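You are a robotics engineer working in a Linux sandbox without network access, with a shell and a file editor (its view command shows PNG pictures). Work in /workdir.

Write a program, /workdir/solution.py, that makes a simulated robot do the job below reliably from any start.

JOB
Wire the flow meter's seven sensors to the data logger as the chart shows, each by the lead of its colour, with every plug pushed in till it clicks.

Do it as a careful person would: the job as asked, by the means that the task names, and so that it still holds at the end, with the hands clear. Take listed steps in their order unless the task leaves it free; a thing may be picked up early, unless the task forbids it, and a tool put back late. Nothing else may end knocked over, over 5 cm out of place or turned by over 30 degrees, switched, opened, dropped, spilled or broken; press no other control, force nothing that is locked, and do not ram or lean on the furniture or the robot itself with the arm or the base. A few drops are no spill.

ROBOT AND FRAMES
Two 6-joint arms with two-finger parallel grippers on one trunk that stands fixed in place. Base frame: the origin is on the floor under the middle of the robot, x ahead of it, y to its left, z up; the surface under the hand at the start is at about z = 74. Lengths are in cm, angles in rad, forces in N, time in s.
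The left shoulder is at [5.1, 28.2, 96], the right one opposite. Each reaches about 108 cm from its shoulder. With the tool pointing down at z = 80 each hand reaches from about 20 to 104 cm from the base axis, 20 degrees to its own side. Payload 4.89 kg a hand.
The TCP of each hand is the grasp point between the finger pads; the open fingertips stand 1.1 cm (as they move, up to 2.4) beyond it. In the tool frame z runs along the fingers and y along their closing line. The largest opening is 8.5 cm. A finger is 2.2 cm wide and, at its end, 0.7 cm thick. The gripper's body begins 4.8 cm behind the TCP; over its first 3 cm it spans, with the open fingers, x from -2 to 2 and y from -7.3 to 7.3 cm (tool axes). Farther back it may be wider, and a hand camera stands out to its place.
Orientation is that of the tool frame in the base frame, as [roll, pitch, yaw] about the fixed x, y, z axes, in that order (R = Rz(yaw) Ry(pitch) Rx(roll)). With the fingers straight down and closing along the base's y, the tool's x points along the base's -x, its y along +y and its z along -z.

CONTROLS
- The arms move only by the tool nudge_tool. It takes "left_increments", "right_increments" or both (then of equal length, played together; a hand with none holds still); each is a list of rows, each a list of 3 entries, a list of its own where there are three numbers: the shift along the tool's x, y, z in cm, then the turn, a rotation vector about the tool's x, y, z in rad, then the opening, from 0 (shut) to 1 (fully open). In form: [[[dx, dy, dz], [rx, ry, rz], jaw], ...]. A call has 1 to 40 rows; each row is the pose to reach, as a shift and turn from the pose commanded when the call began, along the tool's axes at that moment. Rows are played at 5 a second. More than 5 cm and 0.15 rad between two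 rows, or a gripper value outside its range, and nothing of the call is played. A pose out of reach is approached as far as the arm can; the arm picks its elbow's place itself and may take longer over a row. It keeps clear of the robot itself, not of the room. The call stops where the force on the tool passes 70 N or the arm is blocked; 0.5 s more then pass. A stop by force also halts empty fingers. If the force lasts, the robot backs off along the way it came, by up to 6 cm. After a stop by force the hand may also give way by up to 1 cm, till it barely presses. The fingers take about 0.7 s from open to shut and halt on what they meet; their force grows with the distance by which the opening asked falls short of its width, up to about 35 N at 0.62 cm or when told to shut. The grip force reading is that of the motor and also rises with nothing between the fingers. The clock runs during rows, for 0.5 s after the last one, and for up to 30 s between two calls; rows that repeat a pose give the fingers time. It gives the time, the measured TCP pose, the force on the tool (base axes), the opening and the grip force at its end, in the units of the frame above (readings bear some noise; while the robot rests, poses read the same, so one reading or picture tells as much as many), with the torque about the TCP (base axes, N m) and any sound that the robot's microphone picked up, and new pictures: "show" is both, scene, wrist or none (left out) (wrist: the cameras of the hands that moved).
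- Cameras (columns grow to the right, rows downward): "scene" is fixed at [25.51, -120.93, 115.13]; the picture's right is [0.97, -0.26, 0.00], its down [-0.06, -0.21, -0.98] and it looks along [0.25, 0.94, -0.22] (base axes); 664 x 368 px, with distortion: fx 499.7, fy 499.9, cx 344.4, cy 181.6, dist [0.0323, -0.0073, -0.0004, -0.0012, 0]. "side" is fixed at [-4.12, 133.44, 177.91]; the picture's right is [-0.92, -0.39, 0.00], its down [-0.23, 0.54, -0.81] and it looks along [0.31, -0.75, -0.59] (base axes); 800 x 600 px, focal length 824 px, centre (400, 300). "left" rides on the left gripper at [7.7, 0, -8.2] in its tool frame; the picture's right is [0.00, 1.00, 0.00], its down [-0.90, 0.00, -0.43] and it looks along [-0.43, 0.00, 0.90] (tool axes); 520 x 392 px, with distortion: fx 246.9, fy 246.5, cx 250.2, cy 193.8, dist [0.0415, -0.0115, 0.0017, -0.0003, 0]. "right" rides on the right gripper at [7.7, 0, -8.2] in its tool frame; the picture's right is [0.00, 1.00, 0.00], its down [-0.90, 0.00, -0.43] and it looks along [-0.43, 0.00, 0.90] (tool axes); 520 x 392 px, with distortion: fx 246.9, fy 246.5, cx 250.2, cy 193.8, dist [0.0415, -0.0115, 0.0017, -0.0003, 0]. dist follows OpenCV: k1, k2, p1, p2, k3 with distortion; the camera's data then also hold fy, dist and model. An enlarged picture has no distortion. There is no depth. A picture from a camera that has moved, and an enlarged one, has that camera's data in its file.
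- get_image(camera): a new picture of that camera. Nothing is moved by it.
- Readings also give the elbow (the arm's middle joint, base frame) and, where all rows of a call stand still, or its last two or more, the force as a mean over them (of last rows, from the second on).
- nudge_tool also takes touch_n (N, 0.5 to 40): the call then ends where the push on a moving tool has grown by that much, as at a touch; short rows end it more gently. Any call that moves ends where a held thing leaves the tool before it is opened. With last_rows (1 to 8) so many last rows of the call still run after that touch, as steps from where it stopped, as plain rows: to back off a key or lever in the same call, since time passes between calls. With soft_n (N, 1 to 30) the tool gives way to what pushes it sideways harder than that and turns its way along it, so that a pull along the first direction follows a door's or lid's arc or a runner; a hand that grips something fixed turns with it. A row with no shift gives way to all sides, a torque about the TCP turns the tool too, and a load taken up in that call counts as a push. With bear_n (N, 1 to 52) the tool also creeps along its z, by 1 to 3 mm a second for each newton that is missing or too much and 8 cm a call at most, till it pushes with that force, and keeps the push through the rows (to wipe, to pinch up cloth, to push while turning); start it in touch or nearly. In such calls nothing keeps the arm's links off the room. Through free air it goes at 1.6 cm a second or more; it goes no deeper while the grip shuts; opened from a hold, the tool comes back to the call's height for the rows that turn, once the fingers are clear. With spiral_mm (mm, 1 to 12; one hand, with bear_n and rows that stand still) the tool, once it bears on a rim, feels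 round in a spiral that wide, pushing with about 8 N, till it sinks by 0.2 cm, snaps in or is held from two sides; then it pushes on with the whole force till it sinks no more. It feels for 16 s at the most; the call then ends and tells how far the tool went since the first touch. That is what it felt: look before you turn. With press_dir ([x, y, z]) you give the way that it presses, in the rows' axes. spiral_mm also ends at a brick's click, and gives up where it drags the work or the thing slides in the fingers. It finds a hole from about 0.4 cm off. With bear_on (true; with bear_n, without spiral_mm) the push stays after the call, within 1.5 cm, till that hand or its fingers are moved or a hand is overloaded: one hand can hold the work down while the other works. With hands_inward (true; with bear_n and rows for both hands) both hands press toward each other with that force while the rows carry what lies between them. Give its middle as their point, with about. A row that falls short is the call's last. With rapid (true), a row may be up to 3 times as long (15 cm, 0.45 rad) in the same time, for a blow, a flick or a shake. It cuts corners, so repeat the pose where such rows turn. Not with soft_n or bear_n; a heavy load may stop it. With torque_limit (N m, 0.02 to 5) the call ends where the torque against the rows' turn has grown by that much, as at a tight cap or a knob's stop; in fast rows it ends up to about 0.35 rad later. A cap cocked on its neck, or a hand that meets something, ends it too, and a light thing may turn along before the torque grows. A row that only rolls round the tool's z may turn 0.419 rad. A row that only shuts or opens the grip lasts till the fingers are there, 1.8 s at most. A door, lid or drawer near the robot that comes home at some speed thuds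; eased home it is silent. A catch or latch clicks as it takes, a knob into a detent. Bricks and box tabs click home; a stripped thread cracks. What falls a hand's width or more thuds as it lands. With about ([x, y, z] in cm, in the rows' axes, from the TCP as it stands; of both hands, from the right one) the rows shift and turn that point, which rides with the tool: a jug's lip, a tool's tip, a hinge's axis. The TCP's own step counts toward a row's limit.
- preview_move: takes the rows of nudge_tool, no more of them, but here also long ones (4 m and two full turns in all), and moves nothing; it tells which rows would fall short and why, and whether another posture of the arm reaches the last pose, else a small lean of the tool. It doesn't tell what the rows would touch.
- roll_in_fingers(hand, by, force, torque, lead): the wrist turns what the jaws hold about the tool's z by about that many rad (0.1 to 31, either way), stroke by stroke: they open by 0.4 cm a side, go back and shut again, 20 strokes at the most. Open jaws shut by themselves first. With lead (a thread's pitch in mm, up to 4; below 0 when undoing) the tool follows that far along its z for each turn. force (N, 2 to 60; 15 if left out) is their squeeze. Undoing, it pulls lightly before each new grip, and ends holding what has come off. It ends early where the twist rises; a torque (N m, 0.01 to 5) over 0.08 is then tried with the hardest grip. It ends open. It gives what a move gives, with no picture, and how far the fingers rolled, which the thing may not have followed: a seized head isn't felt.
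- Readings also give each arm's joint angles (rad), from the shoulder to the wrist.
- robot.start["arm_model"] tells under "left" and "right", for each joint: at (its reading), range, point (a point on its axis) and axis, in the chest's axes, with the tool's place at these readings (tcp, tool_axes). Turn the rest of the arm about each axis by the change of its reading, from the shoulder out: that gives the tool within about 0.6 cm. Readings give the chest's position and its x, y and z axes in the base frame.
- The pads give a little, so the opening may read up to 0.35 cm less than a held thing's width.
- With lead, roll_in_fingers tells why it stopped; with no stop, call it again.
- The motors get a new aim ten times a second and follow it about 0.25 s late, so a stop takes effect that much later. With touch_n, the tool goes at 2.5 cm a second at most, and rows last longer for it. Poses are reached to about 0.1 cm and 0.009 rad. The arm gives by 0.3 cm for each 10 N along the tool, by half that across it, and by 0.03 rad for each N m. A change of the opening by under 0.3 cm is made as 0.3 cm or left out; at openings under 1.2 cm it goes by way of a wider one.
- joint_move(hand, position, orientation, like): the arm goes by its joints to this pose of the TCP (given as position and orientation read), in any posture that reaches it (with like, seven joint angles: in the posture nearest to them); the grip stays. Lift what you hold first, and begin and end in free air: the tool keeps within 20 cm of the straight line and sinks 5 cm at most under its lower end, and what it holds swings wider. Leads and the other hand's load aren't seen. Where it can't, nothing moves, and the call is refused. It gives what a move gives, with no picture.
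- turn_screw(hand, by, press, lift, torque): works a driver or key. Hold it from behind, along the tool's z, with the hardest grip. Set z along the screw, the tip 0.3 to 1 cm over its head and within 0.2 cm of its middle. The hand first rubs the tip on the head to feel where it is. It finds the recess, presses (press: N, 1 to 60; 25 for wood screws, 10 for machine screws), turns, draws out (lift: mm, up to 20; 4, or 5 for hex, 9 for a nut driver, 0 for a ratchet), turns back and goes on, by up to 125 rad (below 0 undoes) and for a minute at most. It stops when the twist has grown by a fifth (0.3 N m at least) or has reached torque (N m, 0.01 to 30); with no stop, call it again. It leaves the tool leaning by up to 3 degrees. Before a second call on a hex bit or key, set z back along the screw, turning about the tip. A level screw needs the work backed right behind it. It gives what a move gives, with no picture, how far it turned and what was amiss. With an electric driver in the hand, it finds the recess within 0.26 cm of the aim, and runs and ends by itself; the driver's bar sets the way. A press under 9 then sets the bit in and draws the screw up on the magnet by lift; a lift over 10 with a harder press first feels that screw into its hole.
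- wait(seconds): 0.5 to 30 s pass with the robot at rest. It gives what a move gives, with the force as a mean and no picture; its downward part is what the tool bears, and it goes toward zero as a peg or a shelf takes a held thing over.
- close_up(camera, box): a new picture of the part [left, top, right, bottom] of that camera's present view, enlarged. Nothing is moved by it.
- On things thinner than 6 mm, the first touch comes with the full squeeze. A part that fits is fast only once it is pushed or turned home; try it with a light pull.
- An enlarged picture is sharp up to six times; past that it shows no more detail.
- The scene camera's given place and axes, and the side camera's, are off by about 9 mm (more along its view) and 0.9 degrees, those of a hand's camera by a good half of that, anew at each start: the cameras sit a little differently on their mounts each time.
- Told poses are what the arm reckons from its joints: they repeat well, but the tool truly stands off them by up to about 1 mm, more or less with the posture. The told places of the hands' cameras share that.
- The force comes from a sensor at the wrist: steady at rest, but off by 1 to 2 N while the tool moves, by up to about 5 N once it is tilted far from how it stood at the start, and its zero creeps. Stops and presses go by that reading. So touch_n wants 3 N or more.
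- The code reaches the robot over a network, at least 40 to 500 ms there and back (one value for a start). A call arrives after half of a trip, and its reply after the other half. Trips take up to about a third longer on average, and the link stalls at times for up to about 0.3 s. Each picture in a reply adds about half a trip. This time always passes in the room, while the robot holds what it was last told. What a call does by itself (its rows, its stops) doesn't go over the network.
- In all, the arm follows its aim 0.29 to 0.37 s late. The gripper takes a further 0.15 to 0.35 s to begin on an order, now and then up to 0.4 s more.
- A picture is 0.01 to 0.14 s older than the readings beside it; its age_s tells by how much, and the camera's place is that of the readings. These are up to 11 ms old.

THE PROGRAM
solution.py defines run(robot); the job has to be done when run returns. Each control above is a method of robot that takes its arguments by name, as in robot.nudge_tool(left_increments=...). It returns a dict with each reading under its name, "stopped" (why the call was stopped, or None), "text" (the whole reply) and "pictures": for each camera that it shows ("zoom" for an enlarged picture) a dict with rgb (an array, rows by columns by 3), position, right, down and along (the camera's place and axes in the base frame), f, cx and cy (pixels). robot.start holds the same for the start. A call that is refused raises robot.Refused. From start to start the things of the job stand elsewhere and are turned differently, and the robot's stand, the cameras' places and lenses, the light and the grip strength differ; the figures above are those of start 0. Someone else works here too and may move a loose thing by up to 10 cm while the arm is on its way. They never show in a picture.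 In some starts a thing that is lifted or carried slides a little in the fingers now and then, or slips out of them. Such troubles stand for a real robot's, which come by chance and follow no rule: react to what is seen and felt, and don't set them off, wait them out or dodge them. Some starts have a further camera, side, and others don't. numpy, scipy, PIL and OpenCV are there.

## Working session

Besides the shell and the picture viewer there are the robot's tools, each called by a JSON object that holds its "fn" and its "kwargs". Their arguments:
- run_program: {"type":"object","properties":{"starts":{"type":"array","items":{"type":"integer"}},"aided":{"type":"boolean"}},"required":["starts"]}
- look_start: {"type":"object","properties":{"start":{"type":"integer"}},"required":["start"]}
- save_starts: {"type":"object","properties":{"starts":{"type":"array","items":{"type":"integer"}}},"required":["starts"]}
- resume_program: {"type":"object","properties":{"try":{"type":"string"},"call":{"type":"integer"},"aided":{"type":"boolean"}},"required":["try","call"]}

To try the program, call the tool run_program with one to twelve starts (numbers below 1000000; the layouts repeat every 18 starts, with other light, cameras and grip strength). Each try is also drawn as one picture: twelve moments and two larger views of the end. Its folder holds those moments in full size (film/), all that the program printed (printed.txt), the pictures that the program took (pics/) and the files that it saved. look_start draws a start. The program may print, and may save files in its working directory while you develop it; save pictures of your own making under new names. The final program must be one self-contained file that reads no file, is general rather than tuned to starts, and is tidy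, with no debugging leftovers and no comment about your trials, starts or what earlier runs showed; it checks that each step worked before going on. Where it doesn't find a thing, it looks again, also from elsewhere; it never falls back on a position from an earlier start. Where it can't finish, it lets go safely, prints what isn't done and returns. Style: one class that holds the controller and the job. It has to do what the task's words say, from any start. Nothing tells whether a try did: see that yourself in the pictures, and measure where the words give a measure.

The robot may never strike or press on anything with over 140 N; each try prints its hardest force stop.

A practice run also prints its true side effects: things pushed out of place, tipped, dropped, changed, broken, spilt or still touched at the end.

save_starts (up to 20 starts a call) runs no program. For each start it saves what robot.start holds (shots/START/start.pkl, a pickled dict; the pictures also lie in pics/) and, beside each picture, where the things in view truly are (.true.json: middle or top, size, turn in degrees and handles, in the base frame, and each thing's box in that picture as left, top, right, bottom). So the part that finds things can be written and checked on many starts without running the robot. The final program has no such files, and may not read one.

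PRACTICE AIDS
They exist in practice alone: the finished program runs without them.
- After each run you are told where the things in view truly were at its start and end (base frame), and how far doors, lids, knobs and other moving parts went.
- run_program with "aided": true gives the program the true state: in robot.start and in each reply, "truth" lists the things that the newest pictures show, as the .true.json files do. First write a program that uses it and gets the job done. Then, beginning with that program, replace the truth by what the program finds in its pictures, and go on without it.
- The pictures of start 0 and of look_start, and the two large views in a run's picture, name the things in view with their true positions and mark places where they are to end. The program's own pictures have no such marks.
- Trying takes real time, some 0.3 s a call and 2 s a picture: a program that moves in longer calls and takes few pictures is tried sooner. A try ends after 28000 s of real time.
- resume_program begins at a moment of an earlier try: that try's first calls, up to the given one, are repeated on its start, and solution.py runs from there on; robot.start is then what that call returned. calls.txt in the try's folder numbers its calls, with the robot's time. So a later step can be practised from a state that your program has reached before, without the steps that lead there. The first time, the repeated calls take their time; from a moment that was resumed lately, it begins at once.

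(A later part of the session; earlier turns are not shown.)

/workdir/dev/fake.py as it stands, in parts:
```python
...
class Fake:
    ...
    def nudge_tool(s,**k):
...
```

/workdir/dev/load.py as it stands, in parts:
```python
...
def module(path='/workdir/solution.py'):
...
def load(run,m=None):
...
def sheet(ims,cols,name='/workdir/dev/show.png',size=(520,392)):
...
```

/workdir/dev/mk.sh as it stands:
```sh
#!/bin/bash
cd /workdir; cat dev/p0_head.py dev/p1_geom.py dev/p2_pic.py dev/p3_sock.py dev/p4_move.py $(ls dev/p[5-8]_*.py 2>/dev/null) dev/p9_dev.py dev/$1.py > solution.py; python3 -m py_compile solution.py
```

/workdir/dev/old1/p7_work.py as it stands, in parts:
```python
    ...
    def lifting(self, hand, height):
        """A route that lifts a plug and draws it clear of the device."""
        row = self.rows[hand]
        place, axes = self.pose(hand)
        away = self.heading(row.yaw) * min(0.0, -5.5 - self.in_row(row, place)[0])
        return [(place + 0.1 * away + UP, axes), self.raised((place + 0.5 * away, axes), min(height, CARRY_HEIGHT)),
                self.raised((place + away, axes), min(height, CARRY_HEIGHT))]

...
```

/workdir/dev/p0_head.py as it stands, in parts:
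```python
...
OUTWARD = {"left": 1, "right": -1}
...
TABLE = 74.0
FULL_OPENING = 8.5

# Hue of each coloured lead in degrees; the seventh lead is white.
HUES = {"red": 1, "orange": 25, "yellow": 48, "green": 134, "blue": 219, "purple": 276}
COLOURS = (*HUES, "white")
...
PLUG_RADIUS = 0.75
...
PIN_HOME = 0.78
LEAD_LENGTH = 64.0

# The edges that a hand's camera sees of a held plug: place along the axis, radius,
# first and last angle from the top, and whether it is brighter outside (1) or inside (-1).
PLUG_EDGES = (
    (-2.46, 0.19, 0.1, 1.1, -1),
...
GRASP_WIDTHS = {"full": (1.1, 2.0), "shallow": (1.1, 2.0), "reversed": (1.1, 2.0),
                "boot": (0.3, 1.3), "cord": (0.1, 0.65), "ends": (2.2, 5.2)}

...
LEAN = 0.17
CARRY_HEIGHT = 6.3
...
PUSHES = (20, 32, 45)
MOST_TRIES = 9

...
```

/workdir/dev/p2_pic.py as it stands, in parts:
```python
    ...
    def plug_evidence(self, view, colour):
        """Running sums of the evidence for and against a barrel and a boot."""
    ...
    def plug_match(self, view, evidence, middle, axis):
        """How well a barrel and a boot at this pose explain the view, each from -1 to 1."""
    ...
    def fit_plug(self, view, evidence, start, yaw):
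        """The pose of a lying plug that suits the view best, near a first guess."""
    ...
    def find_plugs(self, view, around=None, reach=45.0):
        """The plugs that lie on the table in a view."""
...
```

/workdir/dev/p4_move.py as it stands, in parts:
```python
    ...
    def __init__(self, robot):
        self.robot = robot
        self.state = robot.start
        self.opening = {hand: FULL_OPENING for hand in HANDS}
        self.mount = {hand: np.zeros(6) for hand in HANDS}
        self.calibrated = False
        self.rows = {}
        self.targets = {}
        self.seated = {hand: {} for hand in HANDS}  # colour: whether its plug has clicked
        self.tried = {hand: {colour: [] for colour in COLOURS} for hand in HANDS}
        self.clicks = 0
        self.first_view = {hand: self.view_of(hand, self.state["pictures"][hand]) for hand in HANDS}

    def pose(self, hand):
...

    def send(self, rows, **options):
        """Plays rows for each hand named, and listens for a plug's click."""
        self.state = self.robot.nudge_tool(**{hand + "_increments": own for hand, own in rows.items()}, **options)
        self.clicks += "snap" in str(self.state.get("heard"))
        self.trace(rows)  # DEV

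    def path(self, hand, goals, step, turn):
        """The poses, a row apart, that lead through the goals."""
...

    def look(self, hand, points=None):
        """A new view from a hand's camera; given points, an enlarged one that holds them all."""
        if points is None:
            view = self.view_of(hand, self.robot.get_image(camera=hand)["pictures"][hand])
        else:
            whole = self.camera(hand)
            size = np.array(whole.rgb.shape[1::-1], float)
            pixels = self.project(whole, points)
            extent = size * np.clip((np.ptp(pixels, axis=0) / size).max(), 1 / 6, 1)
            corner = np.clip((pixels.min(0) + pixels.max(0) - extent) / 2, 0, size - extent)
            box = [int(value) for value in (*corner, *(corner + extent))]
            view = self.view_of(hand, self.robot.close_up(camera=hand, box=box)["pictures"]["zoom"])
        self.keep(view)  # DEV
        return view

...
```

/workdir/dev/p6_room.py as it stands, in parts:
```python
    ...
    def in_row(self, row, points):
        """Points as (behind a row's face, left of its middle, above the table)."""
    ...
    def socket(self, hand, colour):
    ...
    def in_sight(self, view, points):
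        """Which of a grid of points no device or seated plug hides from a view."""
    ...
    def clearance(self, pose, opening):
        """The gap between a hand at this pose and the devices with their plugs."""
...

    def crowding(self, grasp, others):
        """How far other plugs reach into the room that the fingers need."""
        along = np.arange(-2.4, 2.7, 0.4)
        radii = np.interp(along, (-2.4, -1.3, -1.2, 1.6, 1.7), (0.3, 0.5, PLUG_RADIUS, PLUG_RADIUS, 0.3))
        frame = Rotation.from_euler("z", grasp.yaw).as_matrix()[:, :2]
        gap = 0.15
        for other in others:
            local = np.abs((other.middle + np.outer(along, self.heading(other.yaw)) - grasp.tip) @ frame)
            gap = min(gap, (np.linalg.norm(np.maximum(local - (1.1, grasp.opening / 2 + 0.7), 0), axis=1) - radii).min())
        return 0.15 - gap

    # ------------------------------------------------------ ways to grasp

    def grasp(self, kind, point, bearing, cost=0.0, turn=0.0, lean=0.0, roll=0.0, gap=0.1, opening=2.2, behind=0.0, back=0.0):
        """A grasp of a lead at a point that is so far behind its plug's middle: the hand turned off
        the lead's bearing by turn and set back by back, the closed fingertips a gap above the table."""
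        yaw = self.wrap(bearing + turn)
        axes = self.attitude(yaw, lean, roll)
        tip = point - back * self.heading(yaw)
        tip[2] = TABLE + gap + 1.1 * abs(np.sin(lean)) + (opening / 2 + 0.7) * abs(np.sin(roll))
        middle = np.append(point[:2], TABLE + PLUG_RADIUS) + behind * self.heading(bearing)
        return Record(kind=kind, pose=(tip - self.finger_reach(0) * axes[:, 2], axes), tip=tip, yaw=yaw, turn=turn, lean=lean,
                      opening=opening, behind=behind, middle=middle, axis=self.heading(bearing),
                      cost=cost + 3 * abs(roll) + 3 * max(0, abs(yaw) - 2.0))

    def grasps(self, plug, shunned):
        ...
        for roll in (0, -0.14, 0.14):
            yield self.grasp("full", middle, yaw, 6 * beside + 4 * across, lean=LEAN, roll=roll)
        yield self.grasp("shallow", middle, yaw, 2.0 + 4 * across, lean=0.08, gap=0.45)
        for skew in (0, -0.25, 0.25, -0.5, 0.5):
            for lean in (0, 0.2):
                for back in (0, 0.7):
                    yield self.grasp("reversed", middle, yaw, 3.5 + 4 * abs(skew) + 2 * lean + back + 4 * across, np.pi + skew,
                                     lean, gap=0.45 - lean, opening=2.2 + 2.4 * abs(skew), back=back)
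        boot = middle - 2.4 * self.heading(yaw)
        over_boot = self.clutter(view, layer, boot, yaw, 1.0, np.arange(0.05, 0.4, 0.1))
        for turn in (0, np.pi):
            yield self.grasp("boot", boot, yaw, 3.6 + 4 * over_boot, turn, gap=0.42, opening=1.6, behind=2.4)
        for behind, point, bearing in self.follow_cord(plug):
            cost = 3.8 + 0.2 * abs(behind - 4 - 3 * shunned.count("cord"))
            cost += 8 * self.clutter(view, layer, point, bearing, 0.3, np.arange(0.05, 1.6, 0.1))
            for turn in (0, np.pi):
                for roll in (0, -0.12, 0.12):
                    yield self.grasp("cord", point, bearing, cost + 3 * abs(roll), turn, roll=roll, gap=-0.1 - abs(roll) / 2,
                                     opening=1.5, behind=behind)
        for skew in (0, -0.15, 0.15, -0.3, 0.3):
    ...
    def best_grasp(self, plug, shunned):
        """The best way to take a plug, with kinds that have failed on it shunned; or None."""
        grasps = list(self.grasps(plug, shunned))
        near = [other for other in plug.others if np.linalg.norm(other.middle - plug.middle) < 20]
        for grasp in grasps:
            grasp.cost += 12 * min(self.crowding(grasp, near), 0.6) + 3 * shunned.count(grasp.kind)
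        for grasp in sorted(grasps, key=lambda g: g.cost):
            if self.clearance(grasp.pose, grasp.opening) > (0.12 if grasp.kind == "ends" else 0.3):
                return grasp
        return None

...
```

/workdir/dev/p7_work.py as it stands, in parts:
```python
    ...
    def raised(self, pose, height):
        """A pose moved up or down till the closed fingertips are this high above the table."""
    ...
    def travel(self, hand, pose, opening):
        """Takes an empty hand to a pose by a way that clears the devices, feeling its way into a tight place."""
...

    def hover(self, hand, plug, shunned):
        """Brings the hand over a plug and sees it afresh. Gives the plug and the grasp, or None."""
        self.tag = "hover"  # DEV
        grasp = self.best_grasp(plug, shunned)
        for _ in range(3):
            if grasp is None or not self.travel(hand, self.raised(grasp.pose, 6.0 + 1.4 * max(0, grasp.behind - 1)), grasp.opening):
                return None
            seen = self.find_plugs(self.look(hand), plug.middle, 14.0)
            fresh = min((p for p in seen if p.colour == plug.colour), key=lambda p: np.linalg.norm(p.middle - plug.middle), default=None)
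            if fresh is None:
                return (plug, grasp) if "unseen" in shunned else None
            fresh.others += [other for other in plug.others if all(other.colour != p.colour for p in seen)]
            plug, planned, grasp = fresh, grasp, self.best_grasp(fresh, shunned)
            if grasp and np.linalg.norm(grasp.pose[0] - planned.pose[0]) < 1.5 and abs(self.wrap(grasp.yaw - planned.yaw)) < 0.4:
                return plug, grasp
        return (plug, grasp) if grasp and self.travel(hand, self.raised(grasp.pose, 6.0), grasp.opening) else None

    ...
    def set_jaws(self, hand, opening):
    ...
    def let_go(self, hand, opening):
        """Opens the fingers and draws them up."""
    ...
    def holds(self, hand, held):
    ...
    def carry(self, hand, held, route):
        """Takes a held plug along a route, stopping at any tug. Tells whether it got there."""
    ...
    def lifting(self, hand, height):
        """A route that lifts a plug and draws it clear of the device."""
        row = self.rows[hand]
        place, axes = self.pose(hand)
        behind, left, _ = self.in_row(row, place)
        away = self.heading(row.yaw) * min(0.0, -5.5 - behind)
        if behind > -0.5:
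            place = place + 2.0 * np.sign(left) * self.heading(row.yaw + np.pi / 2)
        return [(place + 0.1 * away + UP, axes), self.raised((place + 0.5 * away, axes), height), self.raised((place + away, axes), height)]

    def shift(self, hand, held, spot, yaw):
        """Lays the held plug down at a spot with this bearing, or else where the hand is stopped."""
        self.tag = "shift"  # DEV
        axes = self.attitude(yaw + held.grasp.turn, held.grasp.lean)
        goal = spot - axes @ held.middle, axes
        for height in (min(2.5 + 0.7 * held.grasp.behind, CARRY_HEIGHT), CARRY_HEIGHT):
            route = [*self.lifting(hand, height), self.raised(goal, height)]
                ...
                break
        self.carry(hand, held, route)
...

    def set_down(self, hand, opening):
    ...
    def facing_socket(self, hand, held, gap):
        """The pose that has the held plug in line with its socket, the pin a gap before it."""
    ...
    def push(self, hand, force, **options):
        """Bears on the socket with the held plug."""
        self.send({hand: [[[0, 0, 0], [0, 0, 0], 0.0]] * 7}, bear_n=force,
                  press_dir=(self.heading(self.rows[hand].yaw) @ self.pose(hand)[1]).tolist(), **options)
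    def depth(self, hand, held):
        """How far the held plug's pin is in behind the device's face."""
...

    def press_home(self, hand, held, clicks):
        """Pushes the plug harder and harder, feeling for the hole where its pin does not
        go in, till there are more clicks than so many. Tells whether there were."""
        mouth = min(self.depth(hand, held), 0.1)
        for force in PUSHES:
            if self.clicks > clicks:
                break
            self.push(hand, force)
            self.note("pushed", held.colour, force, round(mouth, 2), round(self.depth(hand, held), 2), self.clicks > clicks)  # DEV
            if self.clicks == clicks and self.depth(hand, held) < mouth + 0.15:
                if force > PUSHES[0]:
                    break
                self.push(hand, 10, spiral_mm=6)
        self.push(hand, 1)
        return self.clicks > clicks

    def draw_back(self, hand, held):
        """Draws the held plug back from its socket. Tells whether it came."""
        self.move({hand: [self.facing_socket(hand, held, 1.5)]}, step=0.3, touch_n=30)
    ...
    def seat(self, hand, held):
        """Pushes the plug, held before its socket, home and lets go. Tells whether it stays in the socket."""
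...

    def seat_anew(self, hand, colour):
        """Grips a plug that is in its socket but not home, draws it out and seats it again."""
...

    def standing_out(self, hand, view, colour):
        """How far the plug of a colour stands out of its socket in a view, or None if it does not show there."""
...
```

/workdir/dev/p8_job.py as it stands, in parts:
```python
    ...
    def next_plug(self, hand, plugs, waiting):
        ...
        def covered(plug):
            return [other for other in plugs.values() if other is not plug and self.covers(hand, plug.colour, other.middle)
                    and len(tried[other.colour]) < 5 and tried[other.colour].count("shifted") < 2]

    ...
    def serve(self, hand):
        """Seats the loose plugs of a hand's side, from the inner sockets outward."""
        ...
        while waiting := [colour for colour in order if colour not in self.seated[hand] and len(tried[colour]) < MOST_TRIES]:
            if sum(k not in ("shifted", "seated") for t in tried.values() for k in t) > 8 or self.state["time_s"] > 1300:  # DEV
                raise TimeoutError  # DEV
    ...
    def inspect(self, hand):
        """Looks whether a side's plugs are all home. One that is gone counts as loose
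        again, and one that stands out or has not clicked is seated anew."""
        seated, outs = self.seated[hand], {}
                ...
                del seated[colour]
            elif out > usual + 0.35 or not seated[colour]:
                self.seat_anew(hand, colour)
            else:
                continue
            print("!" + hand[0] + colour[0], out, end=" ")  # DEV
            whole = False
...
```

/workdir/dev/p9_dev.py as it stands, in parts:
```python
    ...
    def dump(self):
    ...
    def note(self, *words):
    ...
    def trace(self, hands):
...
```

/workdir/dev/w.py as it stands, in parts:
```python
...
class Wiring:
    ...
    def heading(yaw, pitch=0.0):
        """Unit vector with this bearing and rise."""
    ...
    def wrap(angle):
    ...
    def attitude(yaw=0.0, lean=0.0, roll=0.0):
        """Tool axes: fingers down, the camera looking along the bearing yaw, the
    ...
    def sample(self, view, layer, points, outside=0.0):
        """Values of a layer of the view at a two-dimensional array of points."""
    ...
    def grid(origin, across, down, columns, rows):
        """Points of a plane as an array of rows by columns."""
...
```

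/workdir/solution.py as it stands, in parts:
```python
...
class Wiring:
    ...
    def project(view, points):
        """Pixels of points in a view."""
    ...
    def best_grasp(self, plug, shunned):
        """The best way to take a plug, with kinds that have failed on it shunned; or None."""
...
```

View /workdir/start0/pics/000_side.png

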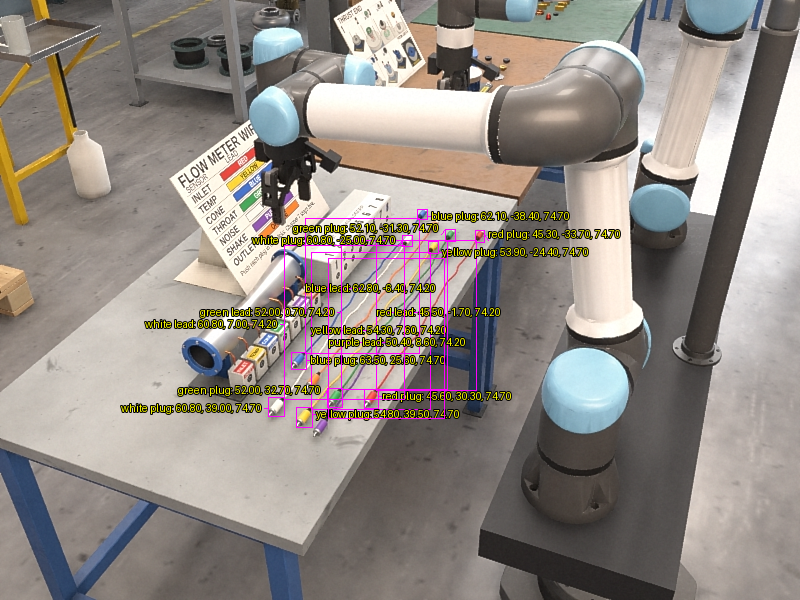

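```bash
cd /workdir/dev; cat > t25.py <<'EOF'
from load import *
m=module(); ims=[]
for r in sys.argv[1:]:
    W,V=load('/workdir/runs/'+r,m)
    ch=[v for v in V if v.tag=='chart']
    cal=[v for v in V if v.tag=='cal' and v.hand=='left']
    a=ch[0].rgb; b=cal[1].rgb
    ims+=[a[::-1,::-1] if False else a,b]
    print(r,W.targets)
sheet(ims,2,size=(780,588))
EOF
python3 t25.py 013_start20 013_start27
```

```text
013_start20 {'right': {'red': np.int64(1), 'yellow': np.int64(3), 'blue': np.int64(0), 'green': np.int64(5), 'purple': np.int64(7), 'orange': np.int64(4), 'white': np.int64(2)}, 'left': {'red': np.int64(0), 'orange': np.int64(6), 'yellow': np.int64(1), 'green': np.int64(3), 'blue': np.int64(2), 'purple': np.int64(5), 'white': np.int64(4)}}
013_start27 {'right': {'red': np.int64(1), 'yellow': np.int64(3), 'blue': np.int64(0), 'green': np.int64(5), 'purple': np.int64(7), 'orange': np.int64(4), 'white': np.int64(2)}, 'left': {'red': np.int64(0), 'orange': np.int64(6), 'yellow': np.int64(1), 'green': np.int64(3), 'blue': np.int64(2), 'purple': np.int64(5), 'white': np.int64(4)}}
```

View /workdir/dev/show.png

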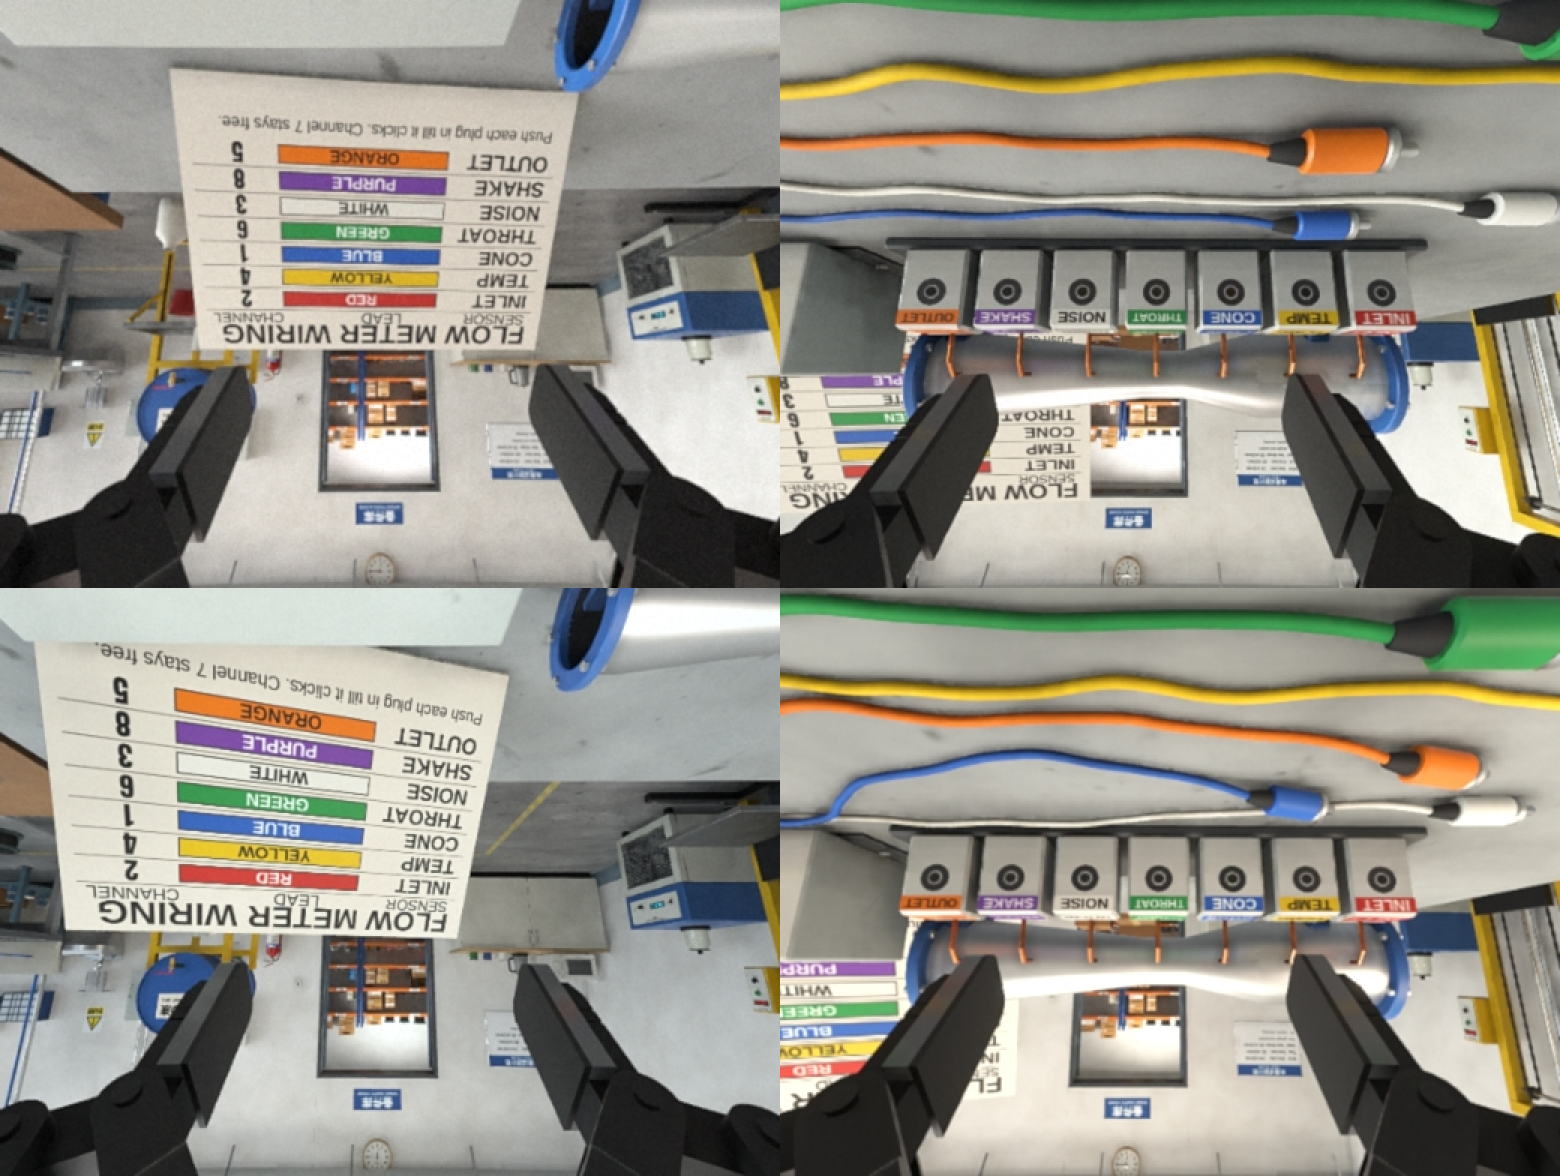

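```bash
cd /workdir/dev; cat > t26.py <<'EOF'
from load import *
s=pickle.load(open('/workdir/shots/3/start.pkl','rb'))
for h in ('left','right'):
    A=s['arm_model'][h]
    print(h, {k:(v if k not in('joints',) else '') for k,v in A.items()} if isinstance(A,dict) else A)
    for j in A.get('joints',[]): print('  ',j)
for k in range(18):
    s=pickle.load(open(f'/workdir/shots/{k}/start.pkl','rb'))
    print(k,s['chest position'],s['left_position'],s['left_joint angles'][0],s['left_joint angles'][6],s['right_position'],s['right_joint angles'][0],s['right_joint angles'][6])
EOF
python3 t26.py | cut -c1-260
cat > t27.py <<'EOF'
# hover fits against the fit before them
from load import *
import glob,os,re
m=module(); out=[]
for r in sorted(glob.glob('/workdir/runs/013_*')+glob.glob('/workdir/runs/012_*')):
    if not os.path.exists(r+'/views.pkl'): continue
    try: W,V=load(r,m)
    except Exception as e: print(r,e); continue
    takes=[(float(l.split()[1]),l.split()[3]) for l in open(r+'/trace.txt') if l.startswith('#') and ' take ' in l]
    for t,c in takes:
        idx=[i for i,v in enumerate(V) if v.time<=t+0.01 and v.tag in('hover','over')]
        hov=[]
        while idx and V[idx[-1]].tag=='hover': hov.insert(0,idx.pop())
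        ov=[]
        while idx and V[idx[-1]].tag=='over': ov.insert(0,idx.pop())
        prev=None
        for i in ov:
            v=V[i]; W.seated=v.seated
            P=sorted([p for p in W.find_plugs(v) if p.colour==c],key=lambda p:-m.OUTWARD[v.hand]*p.middle[1]); v.layers=None
            if P: prev=P[0]; pi=i; break
        if prev is None: continue
        for i in hov:
            v=V[i]; W.seated=v.seated
            P=[p for p in W.find_plugs(v,prev.middle,14.0) if p.colour==c]
            f=min(P,key=lambda p:np.linalg.norm(p.middle-prev.middle),default=None)
            ev=W.plug_evidence(v,c); mid,yaw=W.fit_plug(v,ev,prev.middle,prev.yaw); b=W.plug_match(v,ev,mid,W.heading(yaw))
            out.append(dict(run=r[14:],t=v.time,c=c,i=i,pi=pi,ps=prev.score,pm=prev.middle,py=prev.yaw,fs=f and f.score,fm=f and f.middle,fy=f and f.yaw,rm=mid,ry=yaw,b=b))
            v.layers=None
            if f: prev=f; pi=i
    del W,V
pickle.dump(out,open('/tmp/hov.pkl','wb')); print(len(out))
EOF
time python3 t27.py
```

```text
left {'at': [0.08133, -0.08639, 0.0, 1.73067, 1.64427, 1.57045, 0.08011], 'range': [[-2.96706, 2.96706], [-1.65806, 1.95477], [0.0, 0.0], [0.03491, 2.86234], [-1.15192, 4.76475], [-2.96706, 2.96706], [-3.05433, 3.05433]], 'point': [[6.0, 42.0, 0.0], [4.88, 28.
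right {'at': [0.15359, 0.2721, 0.0, 1.53537, 1.80711, 1.57184, 0.15394], 'range': [[-2.96706, 2.96706], [-1.65806, 1.95477], [0.0, 0.0], [0.03491, 2.86234], [-1.15192, 4.76475], [-2.96706, 2.96706], [-3.05433, 3.05433]], 'point': [[6.0, -42.0, 0.0], [3.89, -28
0 [-0.01, 0.01, 96.0] [61.84, 24.97, 109.45] 0.065 0.063 [50.26, -24.88, 108.98] 0.084 0.082
1 [0.0, -0.0, 96.0] [54.67, 12.31, 107.5] 0.311 0.311 [53.46, -34.28, 101.82] -0.12 -0.12
2 [0.0, 0.0, 96.0] [54.7, 12.15, 106.13] 0.312 0.312 [54.13, -33.95, 105.65] -0.113 -0.115
3 [0.01, 0.01, 95.99] [50.18, 24.95, 111.25] 0.082 0.08 [62.77, -19.69, 103.56] 0.154 0.154
4 [-0.0, 0.01, 96.0] [52.16, 20.59, 110.89] 0.168 0.169 [61.33, -25.63, 111.45] 0.054 0.052
5 [-0.0, -0.01, 96.0] [59.26, 16.37, 105.69] 0.22 0.222 [60.58, -30.26, 106.17] -0.03 -0.03
6 [-0.01, -0.01, 95.99] [54.77, 11.99, 109.34] 0.316 0.316 [57.42, -33.95, 104.39] -0.105 -0.105
7 [-0.02, 0.0, 96.0] [57.6, 18.54, 107.42] 0.188 0.188 [51.1, -30.84, 105.98] -0.049 -0.049
8 [0.0, 0.01, 95.99] [53.99, 15.11, 109.69] 0.265 0.265 [59.89, -41.71, 101.69] -0.246 -0.244
9 [0.02, 0.0, 95.98] [54.32, 13.73, 111.57] 0.288 0.288 [62.82, -38.32, 108.79] -0.173 -0.175
10 [0.01, -0.0, 96.0] [57.75, 33.04, 106.84] -0.086 -0.087 [54.76, -12.17, 111.51] 0.312 0.312
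11 [0.0, 0.01, 95.99] [60.45, 24.23, 111.26] 0.079 0.08 [53.18, -17.76, 102.16] 0.22 0.22
12 [-0.01, -0.0, 96.0] [50.47, 24.43, 107.76] 0.093 0.093 [53.65, -16.41, 103.91] 0.243 0.244
13 [0.0, -0.0, 96.01] [60.28, 15.94, 101.38] 0.223 0.223 [54.54, -38.32, 110.69] -0.202 -0.204
14 [-0.0, -0.0, 96.0] [56.02, -2.37, 105.07] 0.525 0.525 [40.48, -45.96, 104.66] -0.511 -0.511
15 [-0.0, -0.0, 96.0] [54.8, 11.93, 111.2] 0.316 0.316 [55.63, -43.09, 101.64] -0.295 -0.297
16 [0.02, 0.02, 95.99] [54.99, 11.0, 112.21] 0.332 0.332 [61.63, -37.13, 109.18] -0.154 -0.155
17 [-0.01, -0.01, 96.0] [51.99, 20.98, 111.41] 0.161 0.161 [51.61, -21.86, 108.74] 0.143 0.143
402
real	5m35.330s
user	5m14.909s
sys	0m22.196s
```

```bash
cd /workdir/dev; cat > t28.py <<'EOF'
from load import *
O=pickle.load(open('/tmp/hov.pkl','rb')); w=lambda a:(a+np.pi)%(2*np.pi)-np.pi
sel=[]
for o in O:
    rd=np.linalg.norm(o['rm']-o['pm']); ry=w(o['ry']-o['py'])
    if o['fs'] is None: print(o['run'],o['t'],o['c'],'prev %.2f'%o['ps'],'UNSEEN refit d%.2f y%.2f'%(rd,ry),o['b']); sel.append(o)
    else:
        d=np.linalg.norm(o['fm']-o['pm']); y=w(o['fy']-o['py'])
        if abs(y)>0.3 or d>0.6: print(o['run'],o['t'],o['c'],'prev %.2f'%o['ps'],'free %.2f d%.2f y%.2f'%(o['fs'],d,y),'refit d%.2f y%.2f'%(rd,ry),o['b']); sel.append(o)
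ok=[o for o in O if o not in sel] if 0 else [o for o in O if all(o is not s for s in sel)]
print(len(ok),'scores prev',np.percentile([o['ps'] for o in ok],(1,5,50)),'free',np.percentile([o['fs'] for o in ok],(1,5,50)),'d',np.percentile([np.linalg.norm(o['fm']-o['pm']) for o in ok],(50,90,99)),'y',np.percentile([abs(w(o['fy']-o['py'])) for o in ok],(50,90,99)))
pickle.dump(sel,open('/tmp/sel.pkl','wb'))
EOF
python3 t28.py
```

```text
012_start0 354.1 red prev 1.26 free 1.64 d0.41 y-0.35 refit d0.40 y-0.36 [0.858 0.643]
012_start1 481.4 white prev 1.46 UNSEEN refit d0.23 y0.12 [0.137 0.812]
012_start1 491.2 white prev 1.47 UNSEEN refit d0.28 y0.10 [0.113 0.834]
012_start7 476.4 red prev 1.58 free 1.02 d1.07 y0.09 refit d1.09 y0.09 [0.309 0.512]
012_start7 669.1 white prev 1.03 free 1.28 d0.20 y0.32 refit d0.20 y0.31 [0.706 0.821]
013_start24 808.1 blue prev 0.76 UNSEEN refit d0.34 y0.15 [0.352 0.413]
013_start24 821.8 blue prev 0.71 UNSEEN refit d0.33 y0.18 [0.327 0.321]
013_start27 525.5 red prev 1.58 free 1.40 d1.04 y0.01 refit d1.14 y0.01 [0.627 0.644]
013_start28 412.4 blue prev 1.78 free 1.36 d0.62 y-0.04 refit d0.61 y-0.06 [0.71 0.42]
013_start30 413.7 blue prev 1.73 free 1.30 d0.60 y-0.03 refit d0.60 y-0.03 [0.707 0.321]
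013_start34 513.4 purple prev 1.12 UNSEEN refit d0.42 y0.03 [0.19  0.357]
013_start34 522.6 purple prev 1.10 UNSEEN refit d0.41 y0.05 [0.177 0.348]
013_start34 840.2 purple prev 1.73 UNSEEN refit d0.04 y0.02 [0.236 0.123]
013_start34 889.6 purple prev 1.27 UNSEEN refit d0.14 y-0.07 [0.097 0.304]
013_start35 498.4 blue prev 0.84 UNSEEN refit d1.03 y-1.46 [0.334 0.554]
013_start35 554.2 blue prev 0.82 free 0.76 d1.09 y-1.57 refit d0.87 y-0.36 [ 0.456 -0.228]
013_start35 585.1 blue prev 0.83 free 0.81 d1.07 y-1.50 refit d0.85 y-0.33 [ 0.42  -0.283]
013_start35 592.0 blue prev 0.81 free 0.84 d0.43 y1.50 refit d0.54 y-0.11 [0.453 0.51 ]
013_start35 596.5 blue prev 0.84 free 0.88 d0.29 y-1.49 refit d0.25 y-0.33 [ 0.501 -0.284]
013_start35 621.5 blue prev 0.79 free 0.77 d1.02 y-1.45 refit d0.98 y-0.38 [ 0.511 -0.298]
013_start35 810.2 blue prev 0.95 UNSEEN refit d0.75 y-0.36 [ 0.417 -0.309]
381 scores prev [0.87  1.215 1.607] free [0.976 1.207 1.618] d [0.079 0.174 0.382] y [0.014 0.069 0.188]
```

```bash
cd /workdir/dev; mkdir -p old2; cp p*.py old2/; python3 - <<'EOF'
import re
def sub(f,a,b,n=1):
    s=open(f).read(); assert s.count(a)>=1,(f,a); 
    if n==1: assert s.count(a)==1,(f,a,s.count(a))
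    open(f,'w').write(s.replace(a,b))

# ---- constants
sub('p0_head.py','FULL_OPENING = 8.5\n','FULL_OPENING = 8.5\nSHOULDER = (5.1, 28.2)\nMOST_TWIST = 2.85\n')
sub('p0_head.py','"boot": (0.3, 1.3), "cord": (0.1, 0.65), "ends": (2.2, 5.2)}','"boot": (0.3, 1.55), "cord": (0.1, 0.65), "ends": (1.1, 5.2)}')
sub('p0_head.py','MOST_TRIES = 9','MOST_TRIES = 12')

# ---- motion: one hand a call, turning within the wrist's range
s=open('p4_move.py').read()
a=s.index('    def send('); b=s.index('    def look(')
s=s[:a]+'''    def send(self, hand, rows, **options):
        """Plays rows for a hand, and listens for a plug's click."""
        self.state = self.robot.nudge_tool(**{hand + "_increments": rows}, **options)
        self.clicks += "snap" in str(self.state.get("heard"))
        self.trace([hand])  # DEV

    @staticmethod
    def arm_bearing(hand, place):
        """The bearing of a hand at this place when its wrist is in the middle of its range."""
        return np.arctan2(place[1] - OUTWARD[hand] * SHOULDER[1], place[0] - SHOULDER[0])

    def angles(self, hand, pose):
        """The yaw, lean and roll of a pose, the yaw within half a turn of the arm's bearing."""
        yaw, roll, rise = Rotation.from_matrix(pose[1] * (-1, 1, -1)).as_euler("ZXY")
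        bearing = self.arm_bearing(hand, pose[0])
        return np.array([bearing + self.wrap(yaw - bearing), -rise, roll])

    def path(self, hand, route, step, turn):
        """The poses, a row apart, that lead along a route without passing the wrist's stop."""
        stops = [np.append(pose[0], self.angles(hand, pose)) for pose in (self.pose(hand), *route)]
        poses = []
        for start, end in zip(stops, stops[1:]):
            count = int(max(np.linalg.norm((end - start)[:3]) / step, np.linalg.norm((end - start)[3:]) / turn)) + 1
            poses += [(between[:3], self.attitude(*between[3:])) for between in np.linspace(start, end, count + 1)[1:]]
        return poses

    def move(self, hand, route, step=3.5, turn=0.13, **options):
        """Takes a hand through a list of (place, axes). Tells whether it arrived."""
        path = self.path(hand, route, step, turn)
        while path:
            place, axes = self.pose(hand)
            rows = []
            while path and len(rows) < 40 and (not rows or np.linalg.norm(rows[-1][1]) < 2.8):
                goal = path.pop(0)
                spin = Rotation.from_matrix(axes.T @ goal[1]).as_rotvec()
                rows.append([((goal[0] - place) @ axes).tolist(), spin.tolist(), self.opening[hand] / FULL_OPENING])
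            self.send(hand, rows, **options)
            if self.state["stopped"] or not self.arrived(hand, goal):
                return False
        return True

    def arrived(self, hand, goal):
        place, axes = self.pose(hand)
        return np.linalg.norm(place - goal[0]) < 0.7 and Rotation.from_matrix(axes.T @ goal[1]).magnitude() < 0.08

'''+s[b:]
s=s.replace('        self.clicks = 0\n','        self.pressed_again = set()\n        self.clicks = 0\n')
open('p4_move.py','w').write(s)
for f in ('p7_work.py','p8_job.py'):
    s=open(f).read()
    s=re.sub(r'self\.move\(\{hand: (.*?)\}(,|\))',r'self.move(hand, \1\2',s)
    open(f,'w').write(s)
sub('p7_work.py','self.send({hand: [[[0, 0, 0], [0, 0, 0], 0.0]] * 7}, bear_n','self.send(hand, [[[0, 0, 0], [0, 0, 0], 0.0]] * 7, bear_n')

# ---- obstacles
s=open('p6_room.py').read()
a=s.index('    def crowding('); b=s.index('    # ------------------------------------------------------ ways to grasp')
s=s[:a]+'''    def obstacles(self, plug):
        """What stands up from the table round a plug, as discs of (x, y, radius):
        the other plugs, and the cords that hang from the seated ones."""
        along = np.arange(-2.4, 2.7, 0.4)
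        radii = np.interp(along, (-2.4, -1.3, -1.2, 1.6, 1.7), (0.3, 0.5, PLUG_RADIUS, PLUG_RADIUS, 0.3))
        discs = [np.column_stack([(other.middle + np.outer(along, self.heading(other.yaw)))[:, :2], radii]) for other in plug.others]
        view, layers = plug.view, self.layers(plug.view)
        yaw = self.rows[view.hand].yaw
        out, aside = np.arange(4.2, 13, 0.2), np.arange(-9, 9.1, 0.2)
        height = np.interp(np.hypot(*np.meshgrid(out, aside)), *HANGING_CORD)
        for colour in self.seated[view.hand]:
            points = self.grid(self.socket(view.hand, colour), -self.heading(yaw), self.heading(yaw + np.pi / 2), out, aside)
            points[..., 2] = TABLE + height
            shown = (self.sample(view, layers[colour] * layers["seen"], points) > 0.7) & (height > 1.2) & self.in_sight(view, points)
            discs.append(points[shown] * (1, 1, 0) + (0, 0, 0.1))
        return np.vstack([np.zeros((0, 3)), *discs])

    @staticmethod
    def crowding(grasp, obstacles):
        """How far obstacles reach into the room that the fingers need, up to a limit."""
        local = np.abs((obstacles[:, :2] - grasp.tip[:2]) @ Rotation.from_euler("z", grasp.yaw).as_matrix()[:2, :2])
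        out = local - (1.1, grasp.opening / 2 + 0.7)
        gaps = np.linalg.norm(np.maximum(out, 0), axis=1) + np.minimum(out.max(1), 0) - obstacles[:, 2]
        return min(0.15 - gaps.min(initial=0.15), 0.6)

'''+s[b:]
open('p6_room.py','w').write(s)
sub('p0_head.py','LEAD_LENGTH = 64.0\n','''LEAD_LENGTH = 64.0

# A seated plug's cord: distances from the socket, and its heights above the table there.
HANGING_CORD = ((4, 8, 15), (3.6, 3.0, 0.3))
''')
sub('p6_room.py','''cost=cost + 3 * abs(roll) + 3 * max(0, abs(yaw) - 2.0))''','''cost=cost + 3 * abs(roll))''')
sub('p6_room.py','''        near = [other for other in plug.others if np.linalg.norm(other.middle - plug.middle) < 20]
        for grasp in grasps:
            grasp.cost += 12 * min(self.crowding(grasp, near), 0.6) + 3 * shunned.count(grasp.kind)
        for grasp in sorted(grasps, key=lambda g: g.cost):
            if self.clearance(grasp.pose, grasp.opening) > (0.12 if grasp.kind == "ends" else 0.3):
''','''        obstacles = self.obstacles(plug)
        for grasp in grasps:
            grasp.twist = abs(self.wrap(grasp.yaw - self.arm_bearing(plug.view.hand, grasp.tip)))
            grasp.cost += 12 * self.crowding(grasp, obstacles) + 3 * max(0, grasp.twist - 2.0) + 3 * shunned.count(grasp.kind)
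        for grasp in sorted(grasps, key=lambda g: g.cost):
            if grasp.twist < MOST_TWIST and self.clearance(grasp.pose, grasp.opening) > (0.12 if grasp.kind == "ends" else 0.3):
''')
sub('p6_room.py','boot = middle - 2.4 * self.heading(yaw)','boot = middle - 2.6 * self.heading(yaw)')
sub('p6_room.py','opening=1.6, behind=2.4)','opening=1.6, behind=2.6)')

# ---- hover
sub('p7_work.py','''            seen = self.find_plugs(self.look(hand), plug.middle, 14.0)
            fresh = min((p for p in seen if p.colour == plug.colour), key=lambda p: np.linalg.norm(p.middle - plug.middle), default=None)
            if fresh is None:
                return (plug, grasp) if "unseen" in shunned else None
            fresh.others += [other for other in plug.others if all(other.colour != p.colour for p in seen)]
''','''            fresh = self.seen_again(self.look(hand), plug)
            if fresh is None:
                return (plug, grasp) if "unseen" in shunned else None
''')
sub('p7_work.py','''    def hover(self''','''    def seen_again(self, view, plug):
        """A plug as a new view shows it, or None. Where it is half hidden but still in its place, the earlier sighting holds."""
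        seen = self.find_plugs(view, plug.middle, 14.0)
        fresh = min((p for p in seen if p.colour == plug.colour), key=lambda p: np.linalg.norm(p.middle - plug.middle), default=None)
        if fresh is None or (fresh.score < 1.0 and abs(self.wrap(fresh.yaw - plug.yaw)) > 0.6):
            barrel, _ = self.plug_match(view, self.plug_evidence(view, plug.colour), plug.middle, self.heading(plug.yaw))
            if barrel > -0.2:
                return plug
        if fresh:
            fresh.others += [other for other in plug.others if all(other.colour != p.colour for p in seen)]
        return fresh

    def hover(self''')

# ---- lifting, shift
sub('p7_work.py','''        behind, left, _ = self.in_row(row, place)
        away = self.heading(row.yaw) * min(0.0, -5.5 - behind)
        if behind > -0.5:
            place = place + 2.0 * np.sign(left) * self.heading(row.yaw + np.pi / 2)
''','''        away = self.heading(row.yaw) * min(0.0, -5.5 - self.in_row(row, place)[0])
''')
sub('p7_work.py','''        axes = self.attitude(yaw + held.grasp.turn, held.grasp.lean)
''','''        now, bearing = self.angles(hand, self.pose(hand))[0], self.arm_bearing(hand, spot)
        yaw = np.clip(now + self.wrap(yaw + held.grasp.turn - now), bearing - MOST_TWIST, bearing + MOST_TWIST)
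        axes = self.attitude(yaw, held.grasp.lean)
''')

# ---- pushing
s=open('p7_work.py').read()
a=s.index('    def press_home('); b=s.index('    def draw_back(')
s=s[:a]+'''    def press_home(self, hand, held, clicks):
        """Pushes the plug harder and harder, feeling for the hole where its pin does not go in, till there
        are more clicks than so many, and then once more to its stop. Tells whether it clicked."""
        mouth = min(self.depth(hand, held), 0.1)
        for force in PUSHES:
            self.push(hand, force)
            self.note("pushed", held.colour, force, round(mouth, 2), round(self.depth(hand, held), 2), self.clicks > clicks)  # DEV
            if self.clicks == clicks and self.depth(hand, held) < mouth + 0.15:
                if force > PUSHES[0]:
                    break
                self.push(hand, 10, spiral_mm=6)
            if self.clicks > clicks:
                self.push(hand, max(force, PUSHES[1]))
                break
        self.push(hand, 4)
        return self.clicks > clicks

'''+s[b:]
a=s.index('    def seat_anew('); b=s.index('    def standing_out(')
s=s[:a]+'''    def press_again(self, hand, colour):
        """Grips a plug that may not be home in its socket and pushes it once more.
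        One that has not clicked even then is drawn out and seated anew."""
        self.tag = "anew"  # DEV
        held = Record(colour=colour, middle=np.array([-0.2, 0.0, 1.9]), axis=np.array([-np.cos(LEAN), 0.0, np.sin(LEAN)]), width=1.4)
        place, axes = self.facing_socket(hand, held, 0.2 - PIN_HOME)
        clicked, clicks = self.seated[hand].pop(colour), self.clicks
        above = self.raised((place - self.heading(self.rows[hand].yaw), axes), CARRY_HEIGHT)
        reached = self.travel(hand, above, 2.6) and self.move(hand, [(place, axes)], step=0.3, touch_n=4)
        if reached and self.set_jaws(hand, 0.0) and self.holds(hand, held):
            self.push(hand, PUSHES[1 if clicked else -1])
            self.push(hand, 4)
            clicked = clicked or self.clicks > clicks
            if not clicked and self.draw_back(hand, held):
                if not self.seat(hand, held):
                    self.carry(hand, held, [self.facing_socket(hand, held, 7.0)])
                    self.set_down(hand, 2.3)
                return
        self.seated[hand][colour] = clicked
        self.let_go(hand, 2.6)

'''+s[b:]
open('p7_work.py','w').write(s)

sub('p8_job.py','len(tried[other.colour]) < 5 and tried[other.colour].count("shifted") < 2]','len(tried[other.colour]) < 7 and tried[other.colour].count("shifted") < 3]')
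sub('p8_job.py','''        again, and one that stands out or has not clicked is seated anew."""''','''        again, and one that may stand out or has not clicked is pressed again."""''')
sub('p8_job.py','''            elif out > usual + 0.35 or not seated[colour]:
                self.seat_anew(hand, colour)
''','''            elif out > usual + (0.35 if (hand, colour) in self.pressed_again else 0.15) or not seated[colour]:
                self.pressed_again.add((hand, colour))
                self.press_again(hand, colour)
''')
sub('p8_job.py','print("!" + hand[0] + colour[0], out, end=" ")','print("!" + hand[0] + colour[0], out and round(out - usual, 2), end=" ")')
sub('p8_job.py','        for _ in range(3):\n            self.serve("left")','        for _ in range(4):\n            self.serve("left")')
sub('p8_job.py','for k in t) > 8 or self.state["time_s"] > 1300:','for k in t) > 14 or self.state["time_s"] > 1700:')
EOF
grep -n "self.move(" p*.py; ./mk.sh x3; grep -h stands ../runs/013_*/trace.txt | awk '{s[$4]+=$5; q[$4]+=$5*$5; n[$4]++} END{for(c in s) print c, n[c], s[c]/n[c], sqrt(q[c]/n[c]-(s[c]/n[c])^2)}'
```

```text
p7_work.py:18:        return self.move(hand, route) and (not tight or self.move(hand, [pose], step=0.5, touch_n=6))
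p7_work.py:72:        return self.move(hand, [self.pose(hand)])
p7_work.py:81:        self.move(hand, [self.raised(grasp.pose, 4.0), grasp.pose], step=0.35, touch_n=4)
p7_work.py:97:        self.move(hand, [self.raised((place - 1.5 * axes[:, 2], axes), 7.0)], step=1.2)
p7_work.py:115:        return self.move(hand, route, step=0.5, touch_n=12) and self.holds(hand, held)
p7_work.py:139:        self.move(hand, [self.raised(self.pose(hand), 0.7)], step=0.4, touch_n=4)
p7_work.py:194:        self.move(hand, [self.facing_socket(hand, held, 1.5)], step=0.3, touch_n=30)
p7_work.py:208:            self.move(hand, [self.facing_socket(hand, held, 0.7)], step=0.4, touch_n=8)
p7_work.py:209:            self.move(hand, [self.facing_socket(hand, held, -0.9)], step=0.15, touch_n=4)
p7_work.py:227:        reached = self.travel(hand, above, 2.6) and self.move(hand, [(place, axes)], step=0.3, touch_n=4)
p8_job.py:9:        return self.move(hand, [(lifted, axes), (np.array([38, 72 * side, 108]), self.attitude(0.5 * side))], step=4.8)
p8_job.py:15:            self.move(hand, [(np.array([middle[0] + ahead, middle[1] + aside * OUTWARD[hand], TABLE + 21]), self.attitude(0, 0.5))])
p8_job.py:23:                self.move(hand, [self.pose_to_see(hand, row.middle, 23, self.attitude(row.yaw + yaw, lean))])
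p8_job.py:36:            self.move(hand, [(self.rows[hand].middle + offset, self.attitude(yaw, 0.88))])
orange 26 -0.222692 0.0636431
purple 25 -0.198 0.0652993
red 26 -0.185769 0.0673209
yellow 26 -0.214231 0.0574572
white 26 -0.145769 0.130831
green 26 -0.171154 0.0976779
blue 26 -0.177692 0.0864384
```

```bash
cd /workdir/dev; cat > t29.py <<'EOF'
# best grasp old against new on the last hover view of each take
from load import *
import glob,os,re
m=module(); mo=module('/workdir/runs/013_start34/solution.py'); ims=[]; n=0
for r in sorted(glob.glob('/workdir/runs/013_*')):
    W,V=load(r,m); Wo,_=load(r,mo); del _
    L=open(r+'/trace.txt').read().split('\n')
    takes=[(float(l.split()[1]),l.split()[3],i) for i,l in enumerate(L) if l.startswith('#') and ' take ' in l]
    codes=open(r+'/printed.txt').read().split()
    for (t,c,li),code in zip(takes,codes):
        v=[v for v in V if v.time<=t+0.01 and v.tag in('hover','over')][-1]
        W.seated=Wo.seated=v.seated
        P=[p for p in W.find_plugs(v,None,22) if p.colour==c]
        if P:
            p=P[0]; a=Wo.best_grasp(p,[]); b=W.best_grasp(p,[]); n+=1
            if a and b and (a.kind!=b.kind or abs(a.cost-b.cost)>1):
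                print(r[14:],t,code,a.kind,round(a.cost,1),'->',b.kind,round(b.cost,1),round(b.behind,1))
                im=cv2.resize(v.rgb,None,fx=3,fy=3,interpolation=cv2.INTER_CUBIC)
                for x,y,rad in W.obstacles(p): cv2.circle(im,tuple(np.int32(W.project(v,np.array([x,y,74.75]))*3)),1,(0,255,255) if rad<0.2 else (255,0,255),-1)
                ctr=np.int32(W.project(v,p.middle)*3); x,y=np.clip(ctr-(290,220),0,(1560-580,1176-440))
                im=im[y:y+440,x:x+580][::-1,::-1].copy(); cv2.putText(im,f'{r[19:]} {t:.0f} {code} {a.kind}>{b.kind}',(5,24),0,0.8,(255,255,0),2); ims.append(im)
        v.layers=None
print(n); sheet(ims[:20],4,size=(440,334))
EOF
time python3 t29.py
```

```text
013_start21 562.7 ryf+ full 0.4 -> full 3.7 0.0
013_start24 695.7 rbf- full 0.9 -> boot 3.6 2.6
013_start26 620.6 ryf+ full 0.8 -> boot 3.7 2.6
013_start26 676.4 rrs0 ends 9.8 -> shallow 10.1 0.0
013_start30 171.1 lbe> ends 4.1 -> ends 8.7 0.0
013_start30 192.7 lbf+ full 1.1 -> boot 3.6 2.6
013_start32 91.8 lpf+ full 1.0 -> full 2.6 0.0
013_start32 142.5 lwf+ full 0.0 -> full 1.9 0.0
013_start32 186.2 lgf+ full 1.0 -> full 2.5 0.0
013_start32 251.3 lbf+ full 1.1 -> full 2.3 0.0
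013_start32 287.2 lrf+ full 0.9 -> full 2.7 0.0
013_start32 588.5 rwr> reversed 3.9 -> ends 4.1 0.0
013_start32 736.0 rys+ shallow 3.7 -> shallow 8.1 0.0
013_start34 473.1 rpb0 boot 5.3 -> cord 5.6 13.0
013_start34 497.3 rps0 shallow 5.1 -> shallow 12.3 0.0
013_start34 854.9 rpe0 shallow 2.0 -> cord 5.8 14.0
013_start34 903.5 rpc> boot 4.0 -> cord 5.6 13.0
013_start34 962.3 rps0 shallow 3.5 -> cord 4.4 6.0
240
real	1m16.624s
user	1m16.054s
sys	0m0.721s
```

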